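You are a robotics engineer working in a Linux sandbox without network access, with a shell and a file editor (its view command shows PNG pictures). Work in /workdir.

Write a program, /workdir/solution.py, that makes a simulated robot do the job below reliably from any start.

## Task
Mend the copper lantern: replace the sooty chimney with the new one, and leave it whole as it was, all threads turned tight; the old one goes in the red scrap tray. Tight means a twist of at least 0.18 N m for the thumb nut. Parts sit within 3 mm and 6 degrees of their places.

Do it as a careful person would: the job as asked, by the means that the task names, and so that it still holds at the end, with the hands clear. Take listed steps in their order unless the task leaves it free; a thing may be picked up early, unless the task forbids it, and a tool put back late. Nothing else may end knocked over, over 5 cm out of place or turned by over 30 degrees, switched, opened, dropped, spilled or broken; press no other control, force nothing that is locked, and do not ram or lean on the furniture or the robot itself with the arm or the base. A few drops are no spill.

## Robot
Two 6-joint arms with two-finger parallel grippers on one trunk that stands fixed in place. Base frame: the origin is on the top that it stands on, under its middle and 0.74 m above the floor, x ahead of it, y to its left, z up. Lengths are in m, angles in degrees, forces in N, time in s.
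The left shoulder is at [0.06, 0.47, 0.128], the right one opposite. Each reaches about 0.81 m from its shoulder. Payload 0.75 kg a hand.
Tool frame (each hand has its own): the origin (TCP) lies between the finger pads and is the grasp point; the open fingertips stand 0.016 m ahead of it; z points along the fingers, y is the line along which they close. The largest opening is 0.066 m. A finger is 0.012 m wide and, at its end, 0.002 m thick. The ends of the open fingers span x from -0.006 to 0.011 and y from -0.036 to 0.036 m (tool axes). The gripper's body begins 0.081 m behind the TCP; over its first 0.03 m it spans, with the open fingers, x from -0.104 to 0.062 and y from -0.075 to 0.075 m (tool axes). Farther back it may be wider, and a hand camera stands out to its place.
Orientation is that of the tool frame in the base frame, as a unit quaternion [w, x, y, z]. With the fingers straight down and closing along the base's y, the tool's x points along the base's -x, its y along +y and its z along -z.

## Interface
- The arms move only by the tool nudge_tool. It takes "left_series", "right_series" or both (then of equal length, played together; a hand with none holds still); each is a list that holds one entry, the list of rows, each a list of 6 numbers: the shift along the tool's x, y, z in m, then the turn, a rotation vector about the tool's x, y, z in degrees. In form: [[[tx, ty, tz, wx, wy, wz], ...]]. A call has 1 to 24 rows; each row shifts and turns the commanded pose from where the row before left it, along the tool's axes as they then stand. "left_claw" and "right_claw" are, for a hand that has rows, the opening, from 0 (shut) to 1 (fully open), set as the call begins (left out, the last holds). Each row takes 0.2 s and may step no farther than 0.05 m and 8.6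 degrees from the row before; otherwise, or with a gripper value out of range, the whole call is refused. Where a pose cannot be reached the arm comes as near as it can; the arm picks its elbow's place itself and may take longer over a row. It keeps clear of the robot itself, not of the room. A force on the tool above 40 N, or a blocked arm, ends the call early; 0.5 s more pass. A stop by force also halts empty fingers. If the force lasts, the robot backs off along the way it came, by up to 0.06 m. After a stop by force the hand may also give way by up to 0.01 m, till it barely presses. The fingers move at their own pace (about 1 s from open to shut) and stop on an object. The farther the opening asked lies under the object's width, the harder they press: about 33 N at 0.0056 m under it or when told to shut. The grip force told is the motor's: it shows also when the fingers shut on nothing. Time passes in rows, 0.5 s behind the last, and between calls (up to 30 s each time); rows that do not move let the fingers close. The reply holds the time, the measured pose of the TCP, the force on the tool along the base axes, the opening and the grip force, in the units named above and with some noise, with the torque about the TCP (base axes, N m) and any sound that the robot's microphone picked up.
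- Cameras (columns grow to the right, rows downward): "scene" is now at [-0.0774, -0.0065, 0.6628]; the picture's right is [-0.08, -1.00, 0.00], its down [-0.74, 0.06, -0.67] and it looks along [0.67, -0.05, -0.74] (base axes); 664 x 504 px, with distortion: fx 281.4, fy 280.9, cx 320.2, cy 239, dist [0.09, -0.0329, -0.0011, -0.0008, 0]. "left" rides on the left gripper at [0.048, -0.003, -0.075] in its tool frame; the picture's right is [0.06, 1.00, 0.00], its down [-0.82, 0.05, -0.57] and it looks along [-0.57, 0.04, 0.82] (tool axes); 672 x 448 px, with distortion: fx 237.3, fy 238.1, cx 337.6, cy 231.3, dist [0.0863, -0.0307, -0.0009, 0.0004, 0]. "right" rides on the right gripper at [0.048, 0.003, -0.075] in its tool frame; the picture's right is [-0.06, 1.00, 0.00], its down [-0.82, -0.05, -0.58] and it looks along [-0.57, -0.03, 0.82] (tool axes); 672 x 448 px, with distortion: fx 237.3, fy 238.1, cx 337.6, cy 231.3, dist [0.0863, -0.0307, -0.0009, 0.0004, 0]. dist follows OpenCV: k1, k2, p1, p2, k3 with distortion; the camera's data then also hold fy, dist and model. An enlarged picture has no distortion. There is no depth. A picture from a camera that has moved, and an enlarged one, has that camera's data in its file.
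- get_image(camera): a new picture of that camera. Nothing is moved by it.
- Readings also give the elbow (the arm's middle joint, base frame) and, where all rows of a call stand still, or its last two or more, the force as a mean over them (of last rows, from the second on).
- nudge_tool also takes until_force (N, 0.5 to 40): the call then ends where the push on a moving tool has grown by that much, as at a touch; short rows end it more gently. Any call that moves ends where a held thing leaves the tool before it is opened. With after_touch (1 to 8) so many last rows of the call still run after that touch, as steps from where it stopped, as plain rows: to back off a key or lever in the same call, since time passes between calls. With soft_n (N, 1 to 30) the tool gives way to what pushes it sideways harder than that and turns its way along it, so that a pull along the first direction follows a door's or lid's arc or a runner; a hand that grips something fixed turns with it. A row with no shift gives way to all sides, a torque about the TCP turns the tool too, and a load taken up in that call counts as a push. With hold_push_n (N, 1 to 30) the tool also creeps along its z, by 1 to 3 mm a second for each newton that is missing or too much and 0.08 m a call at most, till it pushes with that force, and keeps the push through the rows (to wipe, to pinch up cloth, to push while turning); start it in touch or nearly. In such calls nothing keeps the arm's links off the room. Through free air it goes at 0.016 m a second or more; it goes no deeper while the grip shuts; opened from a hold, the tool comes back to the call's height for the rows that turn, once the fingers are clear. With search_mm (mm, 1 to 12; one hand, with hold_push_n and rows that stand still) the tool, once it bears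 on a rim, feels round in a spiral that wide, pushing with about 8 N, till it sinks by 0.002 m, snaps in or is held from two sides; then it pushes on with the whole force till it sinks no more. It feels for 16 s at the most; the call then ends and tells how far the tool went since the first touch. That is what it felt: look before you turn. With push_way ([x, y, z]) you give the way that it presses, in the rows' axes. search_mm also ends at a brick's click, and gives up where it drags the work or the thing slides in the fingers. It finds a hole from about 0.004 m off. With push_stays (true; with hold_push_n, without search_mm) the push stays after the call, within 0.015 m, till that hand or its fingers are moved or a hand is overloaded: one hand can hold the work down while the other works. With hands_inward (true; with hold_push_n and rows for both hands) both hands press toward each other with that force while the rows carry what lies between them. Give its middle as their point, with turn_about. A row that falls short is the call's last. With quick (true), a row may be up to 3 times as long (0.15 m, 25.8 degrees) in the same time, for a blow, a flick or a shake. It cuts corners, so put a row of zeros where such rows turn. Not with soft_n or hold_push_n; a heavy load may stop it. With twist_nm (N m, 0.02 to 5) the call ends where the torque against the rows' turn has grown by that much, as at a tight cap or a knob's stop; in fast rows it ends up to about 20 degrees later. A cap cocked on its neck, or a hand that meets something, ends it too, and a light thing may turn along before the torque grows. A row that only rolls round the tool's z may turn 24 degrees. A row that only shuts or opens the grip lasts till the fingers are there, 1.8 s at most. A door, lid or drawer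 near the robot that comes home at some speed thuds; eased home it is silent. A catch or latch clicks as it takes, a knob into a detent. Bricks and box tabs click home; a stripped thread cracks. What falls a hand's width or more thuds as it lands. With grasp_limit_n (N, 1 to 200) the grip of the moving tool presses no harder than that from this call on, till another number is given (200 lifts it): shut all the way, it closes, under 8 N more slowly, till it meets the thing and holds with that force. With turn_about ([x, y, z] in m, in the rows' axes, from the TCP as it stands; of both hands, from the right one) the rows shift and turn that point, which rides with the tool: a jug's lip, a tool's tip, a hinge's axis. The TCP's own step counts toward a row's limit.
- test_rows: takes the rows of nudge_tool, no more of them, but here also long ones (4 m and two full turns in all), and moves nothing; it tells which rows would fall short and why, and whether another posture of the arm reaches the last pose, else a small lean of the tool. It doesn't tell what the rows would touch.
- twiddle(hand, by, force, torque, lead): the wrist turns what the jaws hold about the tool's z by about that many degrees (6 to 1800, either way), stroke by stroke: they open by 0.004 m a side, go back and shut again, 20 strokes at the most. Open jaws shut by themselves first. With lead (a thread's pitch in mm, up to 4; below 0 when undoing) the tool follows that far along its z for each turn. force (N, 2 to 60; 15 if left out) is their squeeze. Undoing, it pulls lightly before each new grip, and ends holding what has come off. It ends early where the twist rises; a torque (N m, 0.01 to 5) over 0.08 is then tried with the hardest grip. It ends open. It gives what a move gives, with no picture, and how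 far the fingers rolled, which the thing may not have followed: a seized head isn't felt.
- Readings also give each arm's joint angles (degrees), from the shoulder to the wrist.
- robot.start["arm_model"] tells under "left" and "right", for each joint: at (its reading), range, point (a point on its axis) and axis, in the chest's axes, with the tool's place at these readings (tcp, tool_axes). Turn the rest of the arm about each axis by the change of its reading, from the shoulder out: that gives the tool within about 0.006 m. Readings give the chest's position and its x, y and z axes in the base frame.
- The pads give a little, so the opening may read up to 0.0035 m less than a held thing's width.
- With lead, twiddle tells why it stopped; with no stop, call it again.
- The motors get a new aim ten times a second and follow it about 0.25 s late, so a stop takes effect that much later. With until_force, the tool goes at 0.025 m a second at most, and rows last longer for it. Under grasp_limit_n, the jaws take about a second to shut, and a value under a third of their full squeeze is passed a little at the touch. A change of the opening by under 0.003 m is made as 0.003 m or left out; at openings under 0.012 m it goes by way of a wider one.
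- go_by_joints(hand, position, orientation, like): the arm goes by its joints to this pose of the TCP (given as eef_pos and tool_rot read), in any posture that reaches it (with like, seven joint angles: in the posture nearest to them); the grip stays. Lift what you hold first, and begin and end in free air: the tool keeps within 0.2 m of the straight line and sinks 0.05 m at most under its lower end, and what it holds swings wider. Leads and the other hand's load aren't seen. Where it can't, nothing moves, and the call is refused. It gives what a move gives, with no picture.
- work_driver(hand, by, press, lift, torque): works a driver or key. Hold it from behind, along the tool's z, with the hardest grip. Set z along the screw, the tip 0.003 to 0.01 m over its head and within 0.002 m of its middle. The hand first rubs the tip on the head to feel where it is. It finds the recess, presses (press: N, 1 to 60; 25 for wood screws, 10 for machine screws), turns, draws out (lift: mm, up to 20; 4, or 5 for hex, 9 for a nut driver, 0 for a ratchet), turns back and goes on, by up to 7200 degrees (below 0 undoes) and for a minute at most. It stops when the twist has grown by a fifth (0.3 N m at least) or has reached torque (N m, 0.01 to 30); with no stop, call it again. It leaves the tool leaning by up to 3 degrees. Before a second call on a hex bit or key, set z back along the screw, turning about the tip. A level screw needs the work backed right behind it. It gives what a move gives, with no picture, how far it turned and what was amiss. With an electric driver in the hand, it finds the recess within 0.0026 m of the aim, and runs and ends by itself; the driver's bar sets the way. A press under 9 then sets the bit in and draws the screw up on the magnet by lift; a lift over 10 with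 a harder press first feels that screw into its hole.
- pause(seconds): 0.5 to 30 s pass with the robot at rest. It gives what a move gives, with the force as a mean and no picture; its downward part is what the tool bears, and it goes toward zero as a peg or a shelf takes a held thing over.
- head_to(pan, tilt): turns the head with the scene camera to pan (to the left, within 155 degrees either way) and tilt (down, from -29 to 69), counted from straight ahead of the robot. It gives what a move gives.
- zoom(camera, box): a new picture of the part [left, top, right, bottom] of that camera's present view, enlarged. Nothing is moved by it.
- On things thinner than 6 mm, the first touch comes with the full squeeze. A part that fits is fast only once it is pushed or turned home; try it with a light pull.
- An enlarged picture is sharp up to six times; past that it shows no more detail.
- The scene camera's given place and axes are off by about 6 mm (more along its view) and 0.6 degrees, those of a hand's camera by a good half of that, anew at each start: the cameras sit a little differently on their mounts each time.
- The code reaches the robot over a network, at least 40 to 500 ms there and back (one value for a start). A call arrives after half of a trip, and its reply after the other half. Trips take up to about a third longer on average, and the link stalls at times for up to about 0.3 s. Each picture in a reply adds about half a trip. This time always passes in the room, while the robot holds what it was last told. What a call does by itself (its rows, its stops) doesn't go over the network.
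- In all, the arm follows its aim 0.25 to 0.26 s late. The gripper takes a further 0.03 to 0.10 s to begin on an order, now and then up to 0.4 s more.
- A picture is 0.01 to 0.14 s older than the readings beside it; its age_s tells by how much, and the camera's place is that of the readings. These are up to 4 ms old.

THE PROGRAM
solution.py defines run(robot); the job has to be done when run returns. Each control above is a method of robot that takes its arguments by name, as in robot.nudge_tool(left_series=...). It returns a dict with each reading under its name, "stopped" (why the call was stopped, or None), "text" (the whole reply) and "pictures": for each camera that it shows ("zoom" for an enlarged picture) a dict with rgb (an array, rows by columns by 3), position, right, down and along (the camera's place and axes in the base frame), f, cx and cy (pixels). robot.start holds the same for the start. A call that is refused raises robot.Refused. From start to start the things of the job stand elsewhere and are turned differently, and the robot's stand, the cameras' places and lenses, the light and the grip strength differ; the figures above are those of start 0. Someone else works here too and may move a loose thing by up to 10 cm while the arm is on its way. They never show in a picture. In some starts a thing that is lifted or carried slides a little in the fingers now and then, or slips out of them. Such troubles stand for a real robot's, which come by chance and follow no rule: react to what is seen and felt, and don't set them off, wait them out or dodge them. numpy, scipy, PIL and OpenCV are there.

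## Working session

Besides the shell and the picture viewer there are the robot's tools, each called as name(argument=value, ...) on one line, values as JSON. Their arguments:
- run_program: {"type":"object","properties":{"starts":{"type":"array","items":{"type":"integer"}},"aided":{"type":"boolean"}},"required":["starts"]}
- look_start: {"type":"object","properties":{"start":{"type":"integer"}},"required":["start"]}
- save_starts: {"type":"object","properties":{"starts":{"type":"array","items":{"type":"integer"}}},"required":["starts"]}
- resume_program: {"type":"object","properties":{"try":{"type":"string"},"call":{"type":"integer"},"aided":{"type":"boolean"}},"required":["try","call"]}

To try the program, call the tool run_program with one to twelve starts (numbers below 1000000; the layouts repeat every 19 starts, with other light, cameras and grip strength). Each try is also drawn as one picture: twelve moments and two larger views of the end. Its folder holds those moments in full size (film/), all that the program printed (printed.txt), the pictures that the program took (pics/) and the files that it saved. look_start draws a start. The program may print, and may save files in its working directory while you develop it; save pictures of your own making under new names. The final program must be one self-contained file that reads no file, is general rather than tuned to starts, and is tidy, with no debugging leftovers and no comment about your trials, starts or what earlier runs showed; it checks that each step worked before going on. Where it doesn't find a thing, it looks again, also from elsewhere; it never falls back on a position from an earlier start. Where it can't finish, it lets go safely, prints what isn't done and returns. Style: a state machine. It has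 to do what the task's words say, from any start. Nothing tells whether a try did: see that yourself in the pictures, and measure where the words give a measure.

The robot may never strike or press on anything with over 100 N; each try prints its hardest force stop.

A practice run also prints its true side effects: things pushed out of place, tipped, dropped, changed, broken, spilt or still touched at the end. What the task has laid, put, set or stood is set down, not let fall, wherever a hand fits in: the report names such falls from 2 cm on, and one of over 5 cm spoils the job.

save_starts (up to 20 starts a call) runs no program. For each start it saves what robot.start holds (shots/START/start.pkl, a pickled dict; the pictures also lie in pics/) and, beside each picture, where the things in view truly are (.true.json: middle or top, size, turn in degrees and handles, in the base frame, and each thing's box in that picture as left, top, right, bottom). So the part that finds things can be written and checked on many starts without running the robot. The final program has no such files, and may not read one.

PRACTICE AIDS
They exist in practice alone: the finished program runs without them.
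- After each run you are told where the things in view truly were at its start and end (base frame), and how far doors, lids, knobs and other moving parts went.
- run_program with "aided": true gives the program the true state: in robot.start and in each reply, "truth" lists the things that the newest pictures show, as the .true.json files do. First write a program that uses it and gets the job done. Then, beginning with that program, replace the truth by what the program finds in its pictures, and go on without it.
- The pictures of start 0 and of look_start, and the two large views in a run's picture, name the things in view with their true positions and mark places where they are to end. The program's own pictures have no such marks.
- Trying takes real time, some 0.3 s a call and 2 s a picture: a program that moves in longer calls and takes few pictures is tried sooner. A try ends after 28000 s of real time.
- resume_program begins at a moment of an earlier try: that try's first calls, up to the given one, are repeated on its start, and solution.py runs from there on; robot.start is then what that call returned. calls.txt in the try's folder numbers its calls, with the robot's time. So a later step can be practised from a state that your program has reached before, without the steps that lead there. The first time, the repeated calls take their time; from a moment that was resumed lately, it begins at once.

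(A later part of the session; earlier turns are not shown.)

run_program(starts=[176,177,178,179,180,181,182,183,184,185,186,187])

```text
start 176: the program ran to its end; ended at 1619 s after 937 calls; force stops 0; side effects: none; picture: runs/045_start176/film.png
truly, at the start (base frame, m): new chimney middle [0.332, 0.092, 0.046], turned 45.0 degrees; ribbed amber globe middle [0.255, -0.071, 0.093], turned 45.0 degrees; copper cowl middle [0.255, -0.071, 0.152], turned 45.0 degrees; brass yoke middle [0.255, -0.071, 0.189], turned 45.0 degrees; thumb nut middle [0.219, -0.106, 0.184], turned 45.0 degrees; thumb nut middle [0.29, -0.035, 0.184], turned 45.0 degrees; sooty chimney middle [0.255, -0.071, 0.084], turned 45.0 degrees; scrap top [0.392, 0.013, 0.014], turned -123.0 degrees; lantern leaflet middle [0.276, 0.357, 0.133], turned 38.0 degrees
truly, at the end (base frame, m): new chimney middle [0.255, -0.072, 0.084], turned 27.0 degrees; ribbed amber globe middle [0.255, -0.072, 0.093], turned 42.0 degrees; copper cowl middle [0.255, -0.071, 0.152], turned 42.0 degrees; brass yoke middle [0.255, -0.071, 0.189], turned 44.0 degrees; thumb nut middle [0.219, -0.106, 0.185], turned -14.0 degrees; thumb nut middle [0.291, -0.037, 0.184], turned 70.0 degrees; sooty chimney middle [0.376, 0.005, 0.05], turned 25.0 degrees; scrap top [0.392, 0.013, 0.014], turned -124.0 degrees; lantern leaflet middle [0.276, 0.357, 0.133], turned 38.0 degrees
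The lantern is mended.

start 177: the program ran to its end; ended at 1322 s after 971 calls; force stops 0; side effects: none; picture: runs/045_start177/film.png
truly, at the start (base frame, m): new chimney middle [0.39, 0.066, 0.046], turned 75.0 degrees; ribbed amber globe middle [0.255, -0.071, 0.093], turned 45.0 degrees; copper cowl middle [0.255, -0.071, 0.152], turned 45.0 degrees; brass yoke middle [0.255, -0.071, 0.189], turned 45.0 degrees; thumb nut middle [0.219, -0.106, 0.184], turned 45.0 degrees; thumb nut middle [0.29, -0.035, 0.184], turned 45.0 degrees; sooty chimney middle [0.255, -0.071, 0.084], turned 45.0 degrees; scrap top [0.481, 0.014, 0.014], turned 45.0 degrees; lantern leaflet middle [0.273, 0.371, 0.133], turned 58.0 degrees
truly, at the end (base frame, m): new chimney middle [0.255, -0.07, 0.084], turned 71.0 degrees; ribbed amber globe middle [0.255, -0.07, 0.093], turned 46.0 degrees; copper cowl middle [0.255, -0.069, 0.152], turned 47.0 degrees; brass yoke middle [0.254, -0.07, 0.189], turned 44.0 degrees; thumb nut middle [0.219, -0.105, 0.185], turned -21.0 degrees; thumb nut middle [0.29, -0.036, 0.184], turned 69.0 degrees; sooty chimney middle [0.472, -0.006, 0.05], turned -54.0 degrees; scrap top [0.481, 0.014, 0.014], turned 45.0 degrees; lantern leaflet middle [0.273, 0.371, 0.133], turned 58.0 degrees
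The lantern is mended.

start 178: the program ran to its end; ended at 509 s after 362 calls; force stops 0; side effects: none; picture: runs/045_start178/film.png
truly, at the start (base frame, m): new chimney middle [0.311, 0.081, 0.046], turned -114.0 degrees; ribbed amber globe middle [0.255, -0.071, 0.093], turned 45.0 degrees; copper cowl middle [0.255, -0.071, 0.152], turned 45.0 degrees; brass yoke middle [0.255, -0.071, 0.189], turned 45.0 degrees; thumb nut middle [0.219, -0.106, 0.184], turned 45.0 degrees; thumb nut middle [0.29, -0.035, 0.184], turned 45.0 degrees; sooty chimney middle [0.255, -0.071, 0.084], turned 45.0 degrees; scrap top [0.406, -0.004, 0.014], turned 59.0 degrees; lantern foot middle [0.255, -0.071, 0.1], turned 45.0 degrees; grey work board middle [0.283, -0.099, 0.005], turned 45.0 degrees; red scrap tray middle [0.406, -0.004, 0.023], turned 59.0 degrees; lantern leaflet middle [0.297, 0.351, 0.133], turned 46.0 degrees
truly, at the end (base frame, m): new chimney middle [0.311, 0.08, 0.046], turned -114.0 degrees; ribbed amber globe middle [0.254, -0.071, 0.093], turned 46.0 degrees; copper cowl middle [0.254, -0.071, 0.152], turned 46.0 degrees; brass yoke middle [0.276, -0.156, 0.029], turned 34.0 degrees; thumb nut middle [0.109, -0.158, 0.018], turned 1.0 degrees; thumb nut middle [0.335, -0.222, 0.018], turned -37.0 degrees; sooty chimney middle [0.254, -0.071, 0.084], turned 46.0 degrees; scrap top [0.406, -0.004, 0.014], turned 59.0 degrees; lantern leaflet middle [0.297, 0.351, 0.133], turned 46.0 degrees
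SET_ASIDE: stopped in row 5 (right hand): the held thing left the tool; the commanded pose is now the measured one
STAND_UP: the hand cannot get at the fallen yoke
STAND_UP: the hand cannot get at the fallen yoke
STAND_UP: the hand cannot get at the fallen yoke
STAND_UP: the hand cannot get at the fallen yoke
STAND_UP: the hand cannot get at the fallen yoke
Not done: the new chimney is not in its place; the yoke is not in its place; the thumb nut is not in its place; the thumb nut is not in its place; the thumb nuts are not tightened; the sooty chimney is not in the tray.

start 179: the program ran to its end; ended at 1381 s after 1014 calls; force stops 0; side effects: none; picture: runs/045_start179/film.png
truly, at the start (base frame, m): new chimney middle [0.18, -0.062, 0.046], turned -47.0 degrees; ribbed amber globe middle [0.29, -0.035, 0.093], turned 45.0 degrees; copper cowl middle [0.29, -0.035, 0.152], turned 45.0 degrees; brass yoke middle [0.29, -0.035, 0.189], turned 45.0 degrees; thumb nut middle [0.255, -0.071, 0.184], turned 45.0 degrees; thumb nut middle [0.325, 0.0, 0.184], turned 45.0 degrees; sooty chimney middle [0.29, -0.035, 0.084], turned 45.0 degrees; scrap top [0.413, 0.151, 0.014], turned 127.0 degrees; lantern foot middle [0.29, -0.035, 0.1], turned 45.0 degrees; grey work board middle [0.318, -0.064, 0.005], turned 45.0 degrees; red scrap tray middle [0.413, 0.151, 0.023], turned 127.0 degrees; lantern leaflet middle [0.363, 0.399, 0.133], turned 44.0 degrees
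truly, at the end (base frame, m): new chimney middle [0.287, -0.038, 0.084], turned -104.0 degrees; ribbed amber globe middle [0.287, -0.037, 0.093], turned 51.0 degrees; copper cowl middle [0.288, -0.036, 0.152], turned 55.0 degrees; brass yoke middle [0.287, -0.037, 0.189], turned 49.0 degrees; thumb nut middle [0.255, -0.075, 0.185], turned -16.0 degrees; thumb nut middle [0.32, 0.0, 0.184], turned 58.0 degrees; sooty chimney middle [0.418, 0.133, 0.05], turned -132.0 degrees; scrap top [0.413, 0.151, 0.014], turned 127.0 degrees; lantern leaflet middle [0.363, 0.399, 0.133], turned 44.0 degrees
The lantern is mended.

start 180: the program ran to its end; ended at 1570 s after 1041 calls; force stops 0; side effects: none; picture: runs/045_start180/film.png
truly, at the start (base frame, m): new chimney middle [0.138, -0.12, 0.046], turned -105.0 degrees; ribbed amber globe middle [0.255, -0.071, 0.093], turned 45.0 degrees; copper cowl middle [0.255, -0.071, 0.152], turned 45.0 degrees; brass yoke middle [0.255, -0.071, 0.189], turned 45.0 degrees; thumb nut middle [0.219, -0.106, 0.184], turned 45.0 degrees; thumb nut middle [0.29, -0.035, 0.184], turned 45.0 degrees; sooty chimney middle [0.255, -0.071, 0.084], turned 45.0 degrees; scrap top [0.359, 0.136, 0.014], turned 8.0 degrees; lantern leaflet middle [0.285, 0.394, 0.133], turned 45.0 degrees
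truly, at the end (base frame, m): new chimney middle [0.253, -0.073, 0.084], turned 164.0 degrees; ribbed amber globe middle [0.254, -0.073, 0.093], turned 40.0 degrees; copper cowl middle [0.254, -0.072, 0.152], turned 47.0 degrees; brass yoke middle [0.253, -0.072, 0.189], turned 44.0 degrees; thumb nut middle [0.217, -0.108, 0.185], turned -30.0 degrees; thumb nut middle [0.29, -0.039, 0.184], turned 50.0 degrees; sooty chimney middle [0.337, 0.121, 0.05], turned 112.0 degrees; scrap top [0.359, 0.136, 0.014], turned 8.0 degrees; lantern leaflet middle [0.285, 0.394, 0.133], turned 45.0 degrees
PUT_ON: the thumb nut is not where it was
The lantern is mended.

start 181: the program ran to its end; ended at 1315 s after 991 calls; force stops 0; side effects: none; picture: runs/045_start181/film.png
truly, at the start (base frame, m): new chimney middle [0.416, 0.104, 0.046], turned 59.0 degrees; ribbed amber globe middle [0.255, -0.071, 0.093], turned 45.0 degrees; copper cowl middle [0.255, -0.071, 0.152], turned 45.0 degrees; brass yoke middle [0.255, -0.071, 0.189], turned 45.0 degrees; thumb nut middle [0.219, -0.106, 0.184], turned 45.0 degrees; thumb nut middle [0.29, -0.035, 0.184], turned 45.0 degrees; sooty chimney middle [0.255, -0.071, 0.084], turned 45.0 degrees; scrap top [0.481, 0.014, 0.014], turned 45.0 degrees; lantern leaflet middle [0.316, 0.376, 0.133], turned 36.0 degrees; lantern foot middle [0.255, -0.071, 0.1], turned 45.0 degrees; grey work board middle [0.283, -0.099, 0.005], turned 45.0 degrees; red scrap tray middle [0.481, 0.014, 0.023], turned 45.0 degrees
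truly, at the end (base frame, m): new chimney middle [0.255, -0.073, 0.084], turned 10.0 degrees; ribbed amber globe middle [0.255, -0.073, 0.093], turned 44.0 degrees; copper cowl middle [0.255, -0.072, 0.152], turned 42.0 degrees; brass yoke middle [0.255, -0.074, 0.189], turned 43.0 degrees; thumb nut middle [0.218, -0.107, 0.184], turned -125.0 degrees; thumb nut middle [0.291, -0.039, 0.185], turned 156.0 degrees; sooty chimney middle [0.474, -0.008, 0.05], turned 83.0 degrees; scrap top [0.481, 0.014, 0.014], turned 45.0 degrees; lantern leaflet middle [0.316, 0.376, 0.133], turned 36.0 degrees
The lantern is mended.

start 182: the program ran to its end; ended at 1448 s after 951 calls; force stops 0; side effects: none; picture: runs/045_start182/film.png
truly, at the start (base frame, m): new chimney middle [0.348, 0.106, 0.046], turned -179.0 degrees; ribbed amber globe middle [0.255, -0.071, 0.093], turned 45.0 degrees; copper cowl middle [0.255, -0.071, 0.152], turned 45.0 degrees; brass yoke middle [0.255, -0.071, 0.189], turned 45.0 degrees; thumb nut middle [0.219, -0.106, 0.184], turned 45.0 degrees; thumb nut middle [0.29, -0.035, 0.184], turned 45.0 degrees; sooty chimney middle [0.255, -0.071, 0.084], turned 45.0 degrees; scrap top [0.481, 0.014, 0.014], turned 45.0 degrees; lantern foot middle [0.255, -0.071, 0.1], turned 45.0 degrees; grey work board middle [0.283, -0.099, 0.005], turned 45.0 degrees; lantern leaflet middle [0.268, 0.362, 0.133], turned 50.0 degrees; red scrap tray middle [0.481, 0.014, 0.023], turned 45.0 degrees
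truly, at the end (base frame, m): new chimney middle [0.255, -0.071, 0.084], turned -178.0 degrees; ribbed amber globe middle [0.255, -0.071, 0.093], turned 41.0 degrees; copper cowl middle [0.255, -0.071, 0.152], turned 42.0 degrees; brass yoke middle [0.255, -0.071, 0.189], turned 44.0 degrees; thumb nut middle [0.219, -0.106, 0.185], turned -10.0 degrees; thumb nut middle [0.291, -0.037, 0.184], turned 49.0 degrees; sooty chimney middle [0.477, -0.011, 0.05], turned -57.0 degrees; scrap top [0.481, 0.014, 0.014], turned 45.0 degrees; lantern leaflet middle [0.268, 0.362, 0.133], turned 50.0 degrees
The lantern is mended.

start 183: the simulator could not run this start; take another

start 184: the program ran to its end; ended at 1243 s after 961 calls; force stops 0; side effects: none; picture: runs/045_start184/film.png
truly, at the start (base frame, m): new chimney middle [0.266, 0.103, 0.046], turned -159.0 degrees; ribbed amber globe middle [0.255, -0.071, 0.093], turned 45.0 degrees; copper cowl middle [0.255, -0.071, 0.152], turned 45.0 degrees; brass yoke middle [0.255, -0.071, 0.189], turned 45.0 degrees; thumb nut middle [0.219, -0.106, 0.184], turned 45.0 degrees; thumb nut middle [0.29, -0.035, 0.184], turned 45.0 degrees; sooty chimney middle [0.255, -0.071, 0.084], turned 45.0 degrees; scrap top [0.417, 0.011, 0.014], turned 114.0 degrees; lantern foot middle [0.255, -0.071, 0.1], turned 45.0 degrees; red scrap tray middle [0.417, 0.011, 0.023], turned 114.0 degrees; grey work board middle [0.283, -0.099, 0.005], turned 45.0 degrees; lantern leaflet middle [0.286, 0.392, 0.133], turned 51.0 degrees
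truly, at the end (base frame, m): new chimney middle [0.256, -0.073, 0.084], turned -155.0 degrees; ribbed amber globe middle [0.256, -0.072, 0.093], turned 55.0 degrees; copper cowl middle [0.255, -0.072, 0.152], turned 41.0 degrees; brass yoke middle [0.256, -0.072, 0.189], turned 43.0 degrees; thumb nut middle [0.219, -0.107, 0.185], turned -7.0 degrees; thumb nut middle [0.292, -0.038, 0.184], turned 42.0 degrees; sooty chimney middle [0.419, -0.014, 0.05], turned -24.0 degrees; scrap top [0.417, 0.011, 0.014], turned 114.0 degrees; lantern leaflet middle [0.286, 0.392, 0.133], turned 51.0 degrees
The lantern is mended.

start 185: the simulator could not run this start; take another

start 186: the program ran to its end; ended at 1263 s after 947 calls; force stops 0; side effects: none; picture: runs/045_start186/film.png
truly, at the start (base frame, m): new chimney middle [0.375, 0.093, 0.046], turned 40.0 degrees; ribbed amber globe middle [0.255, -0.071, 0.093], turned 45.0 degrees; copper cowl middle [0.255, -0.071, 0.152], turned 45.0 degrees; brass yoke middle [0.255, -0.071, 0.189], turned 45.0 degrees; thumb nut middle [0.219, -0.106, 0.184], turned 45.0 degrees; thumb nut middle [0.29, -0.035, 0.184], turned 45.0 degrees; sooty chimney middle [0.255, -0.071, 0.084], turned 45.0 degrees; scrap top [0.481, 0.014, 0.014], turned 45.0 degrees; lantern leaflet middle [0.272, 0.391, 0.133], turned 55.0 degrees
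truly, at the end (base frame, m): new chimney middle [0.254, -0.073, 0.084], turned 50.0 degrees; ribbed amber globe middle [0.255, -0.072, 0.093], turned 49.0 degrees; copper cowl middle [0.254, -0.072, 0.152], turned 45.0 degrees; brass yoke middle [0.254, -0.073, 0.189], turned 44.0 degrees; thumb nut middle [0.218, -0.107, 0.184], turned -102.0 degrees; thumb nut middle [0.29, -0.038, 0.185], turned 157.0 degrees; sooty chimney middle [0.476, -0.008, 0.05], turned -57.0 degrees; scrap top [0.481, 0.014, 0.014], turned 45.0 degrees; lantern leaflet middle [0.272, 0.391, 0.133], turned 55.0 degrees
PUT_ON: the globe is not where it was
The lantern is mended.

start 187: the simulator could not run this start; take another
```

View /workdir/runs/045_start178/film.png

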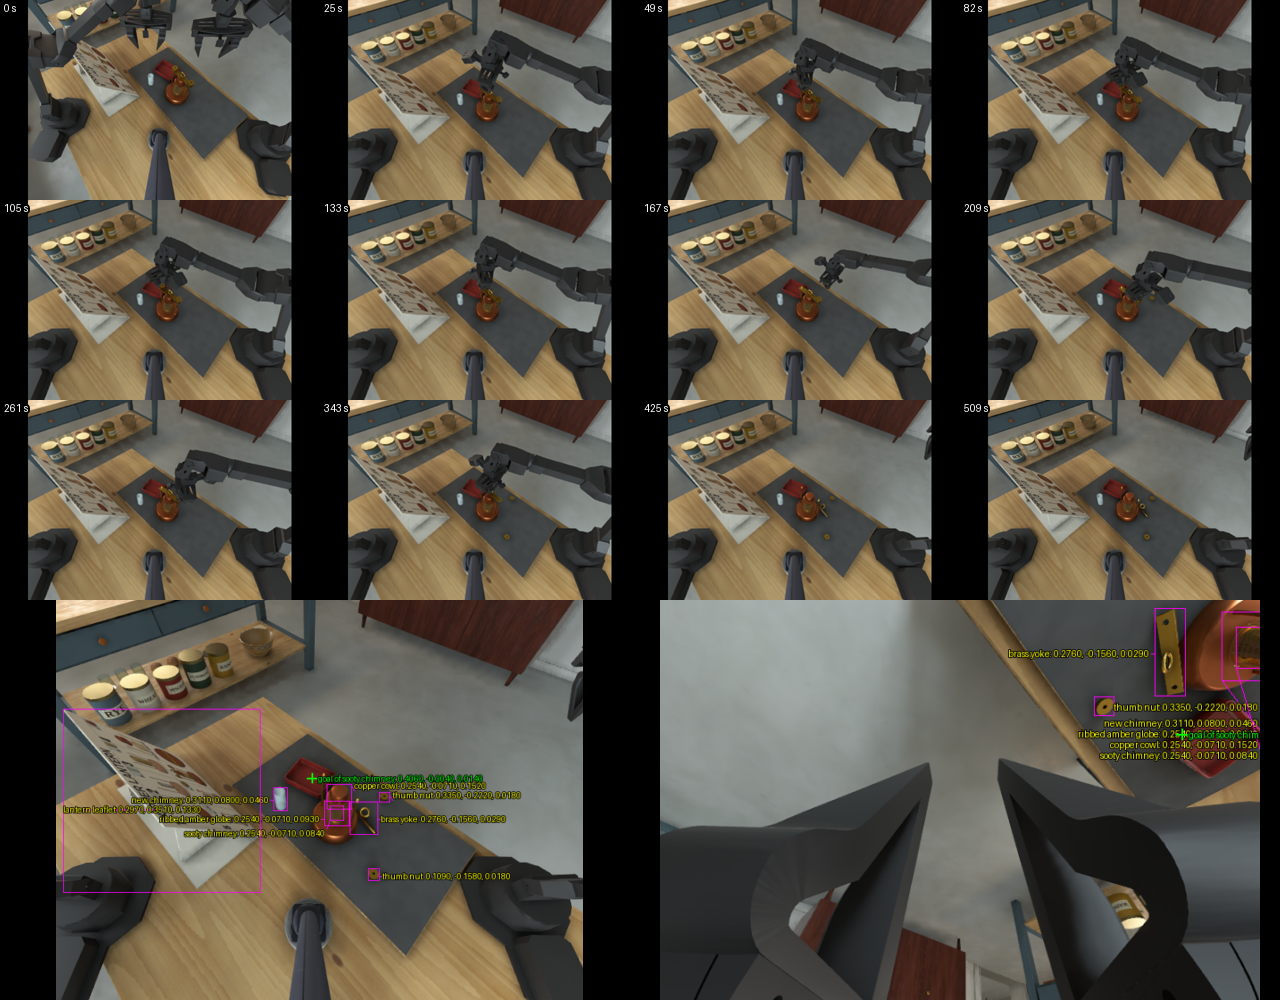

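```bash
cd /workdir; wc -l src/*.py; cat src/g_job.py
```

```text
    92 src/a_geom.py
   129 src/b_shapes.py
   194 src/c_vision.py
   234 src/d_arm.py
   273 src/e_world.py
   674 src/f_hand.py
   485 src/g_job.py
  2081 total
from f_hand import *
# ----------------------------------------------------------------------------
# The job
# ----------------------------------------------------------------------------

MOST_STEPS, MOST_TRIES = 160, 5
OUTLOOKS = [(0, 0, 0), (0.17, -0.12, 0), (0.17, 0.12, 0), (-0.17, 0, 0)]


class State(Enum):
    PREPARE = auto()
    SURVEY = auto()
    UNLOAD = auto()
    DECIDE = auto()
    STAND_UP = auto()
    DRAW_NEAR = auto()
    TAKE_OFF = auto()
    SET_ASIDE = auto()
    SCRAP = auto()
    PUT_ON = auto()
    SEAT_YOKE = auto()
    RUN_DOWN = auto()
    TIGHTEN = auto()
    PUT_BACK = auto()
    CHECK = auto()
    RECOVER = auto()
    GIVE_UP = auto()
    END = auto()


class Job:
    """The state machine. Each state is a method that gives the next state; most go back to DECIDE."""

    def __init__(self, robot):
        self.robot, self.world = robot, World()
        self.head = Camera(robot, "scene")
        self.hand, other = (Hand(robot, name, self.world) for name in ("right", "left"))
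        self.hand.other, other.other = other, self.hand
        self.ready, self.yoke_gauged = False, True
        self.home = None
        self.tightened, self.awkward = [], []
        self.troubles = Counter()

    def run(self, state=State.PREPARE):
        steps = 0
        while state is not State.END:
            steps += 1
            try:
                state = getattr(self, state.name.lower())() if steps < MOST_STEPS else self.give_up()
            except (Trouble, self.robot.Refused) as trouble:
                print(f"{state.name}: {trouble}")
                self.troubles[str(trouble)] += 1
                hopeless = self.troubles[str(trouble)] >= MOST_TRIES or sum(self.troubles.values()) >= 5 * MOST_TRIES
                state = State.GIVE_UP if hopeless else State.RECOVER

    # States

    def prepare(self):
        """Takes both arms out of the head's view, finds the board and readies the arm that is nearer to it."""
        hands = self.hand, self.hand.other
        for hand in hands:
            self.park(hand)
        boards = (find_board(self.turn_head(pan)) for pan in (0, -35, 35))
        self.world.board = next((board for board in boards if board is not None), None)
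        if self.world.board is None:
            raise Trouble("the work board is not in sight")
        self.hand = min(hands, key=lambda hand: norm(hand.chain.shoulder - self.world.board[:3, 3]))
        self.hand.jump(self.hand.joints)
        self.hand.calibrate()
        self.ready = True
        return State.SURVEY

    def survey(self):
        """Finds all loose things anew: with the head, and what that misses with the hand's camera from several sides."""
        world, hand, foot = self.world, self.hand, self.world.foot
        self.park(hand)
        sought = [part for part in world.parts if (part.base is None or part.doubted) and part is not hand.held]
        missed = [part.name for part in sought if part.entry and (part.doubted or not part.known)]
        strays = [part for part in sought if part.name in missed]
        for part in sought:
            part.put(None)
        search = Search(world, self.head)
        seen = [part for part in sought if search.find(part)]
        if foot.known and not hand.held:
            side = self.lantern_view(self.head)
            self.inspect(seen)
            for part in strays:
                self.seek_in_lantern(part, side)
        self.confirm([part for part in seen if part.base is None and (part in strays or part.fallen)])
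        for place in OUTLOOKS:
            if not all(part.known for part in sought):
                self.overlook(apply(world.board, place), 0.33, 0.13)
                search = hand.search()
                self.confirm([part for part in sought if not part.known and search.find(part) and part.entry])
        for part in sought:
            if not part.known and part is not world.old:
                raise Trouble(f"the {part.name} is nowhere to be seen")
        return State.UNLOAD if hand.held else State.DECIDE

    def unload(self):
        self.set_aside()
        return State.SURVEY

    def decide(self):
        world, held = self.world, self.hand.held
        self.glance()
        part, in_the_way = self.next_part()
        slack = self.next_slack()
        if held and (in_the_way or held not in (part, world.old)):
            return State.SET_ASIDE
        if held:
            return State.PUT_ON if held is part else State.SCRAP
        if self.next_fallen():
            return State.STAND_UP
        if world.yoke.base is world.foot and not (self.yoke_gauged or world.yoke.askew):
            return State.SEAT_YOKE
        if (part or slack) and self.lane():
            return State.DRAW_NEAR
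        if in_the_way:
            return State.TAKE_OFF
        if world.old.base is world.foot or (world.old.known and not world.scrapped and part is not world.new):
            return State.SCRAP
        if self.next_high():
            return State.RUN_DOWN
        if part:
            return State.PUT_ON
        if slack:
            return State.TIGHTEN
        return State.PUT_BACK if self.away() else State.CHECK

    def stand_up(self):
        """Turns a fallen part toward upright and lets it settle; one that lies upside down takes several rounds."""
        part = self.next_fallen()
        self.confirm([part])
        if not part.known:
            raise Trouble(f"the {part.name} is not where it seemed to lie")
        if not part.fallen:
            return State.DECIDE
        self.hand.gather(part)
        self.empty_hand()
        return State.SURVEY

    def draw_near(self):
        """Slides the lantern to a nearby free place within good reach, out of the way to the farthest thing."""
        world, hand = self.world, self.hand
        start, obstacles = world.foot.pose, hand.obstacles(world.foot)
        far = unit(max(((p.pose[:3, 3] - hand.chain.shoulder) * FLAT for p in (world.new, world.tray)), key=norm))

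        def turn(shift):
            """How far the lantern may swing round as it trails the rod by which it is pulled."""
            return abs(wrap(bearing(shift) - bearing(start[:3, 0]), np.pi)) * (1 - np.exp(-norm(shift) / (ROD_X * MM)))

        def cost(shift):
            off_line = abs(np.cross(far, start[:3, 3] + shift - hand.chain.shoulder)[2])
            return norm(shift) + 0.3 * turn(shift) ** 2 + 2 * max(0.0, 25 * MM - off_line)

        def room(tool):
            joints = hand.chain.inverse(tool)
            return 0.0 if joints is None else clearance(hand.body(joints, world.foot.opening), obstacles)

        def roomy(place, least):
            return min(room(place @ grasp @ pose([0, 0, -15 * MM])), clearance([(FOOT, shifted(place, 20 * MM * UP))], obstacles)) > least

        def free(shift):
            return (turn(shift) < 24 * DEG and self.handy(shifted(start, shift), 46 * MM) and world.inset(start[:3, 3] + shift) > 85 * MM
                    and all(roomy(shifted(start, share * shift), (4 + 9 * share) * MM) for share in (1, 0.75, 0.5, 0.25)))

        def access(grasp):
            return min(room(start @ grasp), room(hand.hover(world.foot, start @ grasp)), 12 * MM)

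        grasp = max(hand.rod_grasps(), key=access)
        shift = next(filter(free, sorted(grid(0.3, 0.3, 5 * MM), key=cost)), None) if access(grasp) > 5 * MM else None
        if shift is None:
            if world.new.base is None and clearance([(CHIMNEY, world.new.pose)], self.lane()) < 15 * MM:
                return self.set_aside(world.new)
            raise Trouble("the lantern cannot be brought within reach")
        if self.home is None:
            self.home = start
        hand.pull(shifted(start, shift), grasp)
        return State.SURVEY

    def take_off(self):
        part = self.next_part()[1][-1]
        if part.shape is NUT:
            self.tightened.clear()
            self.hand.unscrew(part)
        return self.set_aside(part)

    def set_aside(self, part=None):
        part = part or self.hand.held
        if not self.move(part, self.spots(part)):
            self.empty_hand()
            raise Trouble(f"there is no good way to set the {part.name} aside")
        return State.DECIDE

    def scrap(self):
        return self.deliver(self.world.old, self.tray_spots(), self.world.tray)

    def put_on(self):
        part = self.next_part()[0]
        if part is self.world.yoke:
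            self.yoke_gauged = False
        return self.deliver(part, [part.seat], self.world.foot)

    def seat_yoke(self):
        """Makes sure that the yoke lies on the cowl, and does not hang on the ledge of a rod."""
        hand, yoke = self.hand, self.world.yoke
        self.gauge_yoke()
        for _ in range(4):
            if not hand.seated(yoke) and hand.above_seat(yoke) < 2 * LEDGE:
                hand.shake_down(yoke)
                self.gauge_yoke()
        self.yoke_gauged = True
        return State.DECIDE

    def run_down(self):
        self.hand.run_down(self.next_high())
        return State.DECIDE

    def tighten(self):
        nut = self.next_slack()
        if self.hand.tighten(nut) < TIGHT:
            raise Trouble("a thumb nut does not come tight")
        self.tightened.append(nut)
        return State.DECIDE

    def put_back(self):
        self.hand.push(self.home)
        return State.SURVEY

    def check(self):
        """Looks the finished work over."""
        self.survey()
        if not self.world.old.known:
            raise Trouble("the sooty chimney is nowhere to be seen")
        if self.undone():
            return State.DECIDE
        self.park(self.hand)
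        print("The lantern is mended.")
        return State.END

    def recover(self):
        """Gets clear and looks around; a part that is still held is then set down and taken anew."""
        self.hand.back_off()
        return State.SURVEY if self.ready else State.PREPARE

    def give_up(self):
        """Gets clear, sets down what is held, puts the lantern back and tells what is left to do."""
        hand = self.hand
        self.attempt(hand.back_off)
        if hand.held:
            self.attempt(self.set_aside)
        self.attempt(self.empty_hand)
        if self.away() and self.world.foot.known and not hand.held:
            self.attempt(self.put_back)
        self.attempt(lambda: self.park(hand))
        print("Not done: " + ("; ".join(self.undone()) or "the last check") + ".")
        return State.END

    def attempt(self, step):
        try:
            step()
        except (Trouble, self.robot.Refused) as trouble:
            print(f"GIVE_UP: {trouble}")

    # How far the work is

    def next_part(self):
        """The lowest part that is not in its place, and the parts that have to come off the lantern for it."""
        world = self.world
        stack = [world.new, world.globe, world.cowl, world.yoke]
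        for k, part in enumerate(stack + world.nuts):
            if not self.hand.seated(part):
                over = (stack + world.nuts)[k:] if part in stack else [part]
                return part, [p for p in over if p.base is world.foot]
        return None, []

    def next_fallen(self):
        world = self.world
        return next((p for p in world.parts if p.known and p.fallen and not (p is world.old and world.scrapped)), None)

    def next_high(self):
        """A nut that sits on its rod and has yet to be run down."""
        high = [nut for nut in self.world.nuts if self.hand.seated(nut) and self.hand.above_seat(nut) > 2.2 * MM]
        return high[0] if high and not self.tightened else None

    def next_slack(self):
        """The nut to tighten next: the higher one, the other, and the first once more, as the yoke settles."""
        slack = [nut for nut in self.world.nuts if nut not in self.tightened[-1:]]
        return max(slack, key=lambda nut: self.hand.seated(nut) and nut.local[2, 3]) if len(self.tightened) < 3 else None

    def away(self):
        foot = self.world.foot
        return self.home is not None and not (foot.known and norm(gap(foot.pose, self.home)[:2]) < 25 * MM)

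    def undone(self):
        world = self.world
        left = [f"the {p.name} is not in its place" for p in [world.new] + world.parts[4:] if not self.hand.seated(p)]
        left += ["the thumb nuts are not tightened"] * (self.next_slack() is not None)
        left += ["the sooty chimney is not in the tray"] * (not world.scrapped)
        return left + ["the lantern is not back where it stood"] * self.away()

    # Looking around

    def park(self, hand):
        hand.travel(pose(hand.chain.shoulder * FLAT + [0.22, 0, 0.36], fingers_down(0)))

    def turn_head(self, pan):
        self.robot.head_to(pan=pan, tilt=55)
        self.head.lens = View(self.robot.get_image(camera="scene")["pictures"]["scene"])
        return self.head.lens

    def overlook(self, place, height, short=0.0):
        """Takes the hand to that height over a place, or that far short of it."""
        hand = self.hand
        way = (place - hand.chain.shoulder) * FLAT
        reach = np.clip(norm(way) - short, 0.15, np.sqrt(0.565 ** 2 - (height + 0.08) ** 2))
        hand.travel(pose(place + height * UP + unit(way) * reach - way, fingers_down(bearing(way))))

    def inspect(self, seen):
        """Looks at the lantern from above, and corrects the head's camera and the places it saw by what that shows."""
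        hand, foot = self.hand, self.world.foot
        before = foot.pose
        self.overlook(before[:3, 3], 0.235)
        hand.look(foot, 30 * MM)
        hand.look(foot)
        error = (foot.pose - before)[:3, 3]
        self.head.error = self.head.error + error
        self.world.board = shifted(self.world.board, error)
        for part in seen:
            if part is not foot:
                part.put(shifted(part.pose, error))

    def confirm(self, parts):
        """Looks from close by at how these loose parts lie, and forgets any that only seemed to be lying there."""
        for part in [] if self.hand.held else parts:
            for short in (0.09, 0.0):
                self.overlook(part.points.mean(0) * FLAT, 0.245, short)
                if self.hand.search().find(part) or not part.fallen:
                    break
            else:
                part.put(None)

    def lantern_view(self, camera):
        """A picture of the lantern, with the camera's pose in the frame of its foot."""
        foot = self.world.foot
        view = camera.picture(foot.points, 30 * MM)
        view.pose = inv(foot.pose) @ view.pose
        return view

    def seek_in_lantern(self, part, side):
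        """Notes a part as being on the lantern if it shows in or askew on its seat, both from above and in the view side."""
        hand, foot = self.hand, self.world.foot
        stack = self.world.group(foot)[1:]
        if any(np.allclose(other.seat, part.seat) and other.shape is part.shape for other in stack):
            return
        others = [(FOOT, np.eye(4))] + [(other.shape, other.local) for other in stack]
        fingers = hand.fingers(inv(foot.pose) @ hand.tool, hand.width)
        above, fits = self.lantern_view(hand), []
        for T in part.landings():
            T = above.fit([(part.shape, T)], others + fingers, T, [4 * MM] * 3 + [3 * DEG] * 3, 12 * MM)[0] @ T
            motion, share = side.fit([(part.shape, T)], others, T, [1.5 * MM, 1.5 * MM, 3 * MM] + [2 * DEG] * 3)
            T = motion @ T
            motion, again = above.fit([(part.shape, T)], others + fingers, T, [1 * MM] * 3 + [1 * DEG] * 3)
            fits.append((min(share, again), motion @ T))
        share, T = max(fits, key=lambda fit: fit[0])
        if share > PLAIN:
            part.put(T, foot)

    def gauge_yoke(self):
        """Measures with the head, which sees them from the side, how high and how level the yoke sits on the rods."""
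        world, foot, yoke = self.world, self.world.foot, self.world.yoke
        self.park(self.hand)
        view = self.head.picture(foot.points, 15 * MM)
        motion, share = view.fit([(FOOT, foot.pose), (COWL, world.cowl.pose)], world.shapes(without=[foot, world.cowl]),
                                 yoke.pose, [8 * MM] * 3 + [1 * DEG, 1 * DEG, 2 * DEG], 12 * MM)
        lantern, fits = motion @ foot.pose, []
        for height, slope in ((0, 0), (5, 0), (16, 0), (0, 5), (0, -5), (10, 7), (10, -7)):
            guess = lantern @ yoke.seat @ pose(height * MM * UP, rot([0, slope * DEG, 0]))
            shift, found = view.fit([(YOKE, guess)], [(FOOT, lantern)], guess,
                                    [0.5 * MM, 0.3 * MM, 3 * MM, 1 * DEG, 3 * DEG, 0.3 * DEG], 3 * MM, 1)
            fits.append((found, inv(lantern) @ shift @ guess))
        found, local = max(fits, key=lambda fit: fit[0])
        if min(share, found) < SEEN:
            yoke.doubted = share > SEEN
            raise Trouble("the yoke is not to be seen on the rods")
        yoke.put(local, foot)
        if self.hand.seated(yoke):
            yoke.put(yoke.seat, foot)

    def glance(self):
        """Checks with the head that the loose things which it can see stand where they were."""
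        hand = self.hand
        search = Search(self.world, self.head, hand.body(hand.joints, hand.width))
        for part in self.world.parts:
            if part.base is None and part.known and search.misses(part):
                search.find(part)

    # Moving parts

    def handy(self, place, spare):
        """Whether the hand reaches both nuts from straight above, with that much to spare, of a lantern at place."""
        return all(self.hand.chain.spare_reach(place @ nut.seat @ nut.grasp(0, 0)) > spare for nut in self.world.nuts)

    def lane(self):
        """The strip to keep free between the arm and a lantern that has yet to be drawn near, as a list of (shape, pose)."""
        foot = self.world.foot
        if not foot.known or self.handy(foot.pose, 32 * MM):
            return []
        way = (self.hand.chain.shoulder - foot.pose[:3, 3]) * FLAT
        return [(FOOT, shifted(foot.pose, share * way)) for share in np.linspace(0, 0.6, 8)]

    def spots(self, part):
        """Free places on the board within easy reach, the best first."""
        world = self.world
        taken = ground_plan(self.hand.obstacles(part) + self.lane())
        places = apply(world.board, grid(*BOARD_SIZE - 2 * (part.shape.radius * (not part.round) * 0.7 + 40 * MM), 15 * MM))
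        room = taken.query(places[:, :2])[0] - np.linalg.norm(part.shape.points[:, :2], axis=1).max()
        reach = np.linalg.norm((places - self.hand.chain.shoulder) * FLAT, axis=1)
        off_lantern = np.linalg.norm((places - world.foot.pose[:3, 3]) * FLAT, axis=1) if world.foot.known else np.inf
        off_mast = np.linalg.norm(places * FLAT, axis=1)
        way = np.linalg.norm((places - part.pose[:3, 3]) * FLAT, axis=1)
        cost = (abs(reach - 0.37) + 0.5 * way + 6 * np.maximum(0.06 - room, 0) + 4 * np.maximum(reach - 0.48, 0)
                + 3 * np.maximum(0.17 - off_lantern, 0) + 3 * np.maximum(0.2 - off_mast, 0) + np.maximum(0.08 - world.inset(places), 0))
        chosen = []
        for k in np.argsort(cost):
            if room[k] > 20 * MM and all(norm(places[k] - other) > 35 * MM for other in chosen + self.awkward):
                chosen.append(places[k])
        return [upright(place, self.hand.outward(pose(place))) for place in chosen[:12]]

    def tray_spots(self):
        """Places on the tray's floor, those that the board supports and that are nearest first."""
        tray = self.world.tray.pose

        def cost(place):
            place = apply(tray, place)
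            return norm(place - self.hand.chain.shoulder) + 3 * max(0.0, 20 * MM - self.world.inset(place))

        return [pose(place + TRAY_FLOOR * UP) for place in sorted(grid(46 * MM, 20 * MM, 22 * MM), key=cost)[:4]]

    def move(self, part, goals, base=None):
        """Picks a part up, or sets it down if it is held, for one of these poses on base, the earlier the better.

        Gives False if no grip suits both ends of its way.
        """
        hand, world = self.hand, self.world
        leans = np.radians(range(0, 11 if world.foot in (base, part.base) else 76, 5))
        if part.fallen:
            return False
        if hand.held:
            leans = [lean for lean in [np.arctan2(-part.local[0, 2], -part.local[2, 2])] if abs(lean) < leans[-1] + 8 * DEG]
        least, plan = np.inf, None
        for lean in leans:
            cost = 3 * lean + (lean > 2 * DEG)
            if cost < least:
                here, yaw = (0.0, None) if hand.held else hand.stance(part, part.pose, lean, part.lift if part.base else 0)
                for rank, goal in enumerate(goals):
                    if cost + here + 0.3 * rank < least:
                        there, turn = hand.stance(part, base.pose @ goal if base else goal, lean, part.lift if base else 0)
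                        if cost + here + 0.3 * rank + there < least:
                            least, plan = cost + here + 0.3 * rank + there, (yaw, lean, goal, turn)
        if plan:
            yaw, lean, goal, turn = plan
            if hand.held:
                hand.place(goal, turn, base)
                hand.look(part, 10 * MM)
            else:
                hand.pick(part, yaw, lean)
        return plan is not None

    def empty_hand(self):
        if self.hand.held:
            self.hand.unload(self.spots(self.hand.held))

    def deliver(self, part, goals, base):
        """Takes a part on toward a pose on base, by way of the board if one grip won't do."""
        if self.move(part, goals, base):
            return State.DECIDE
        if part.base is None:
            self.awkward.append(part.pose[:3, 3])
        return self.set_aside(part)


def run(robot):
    Job(robot).run()
```

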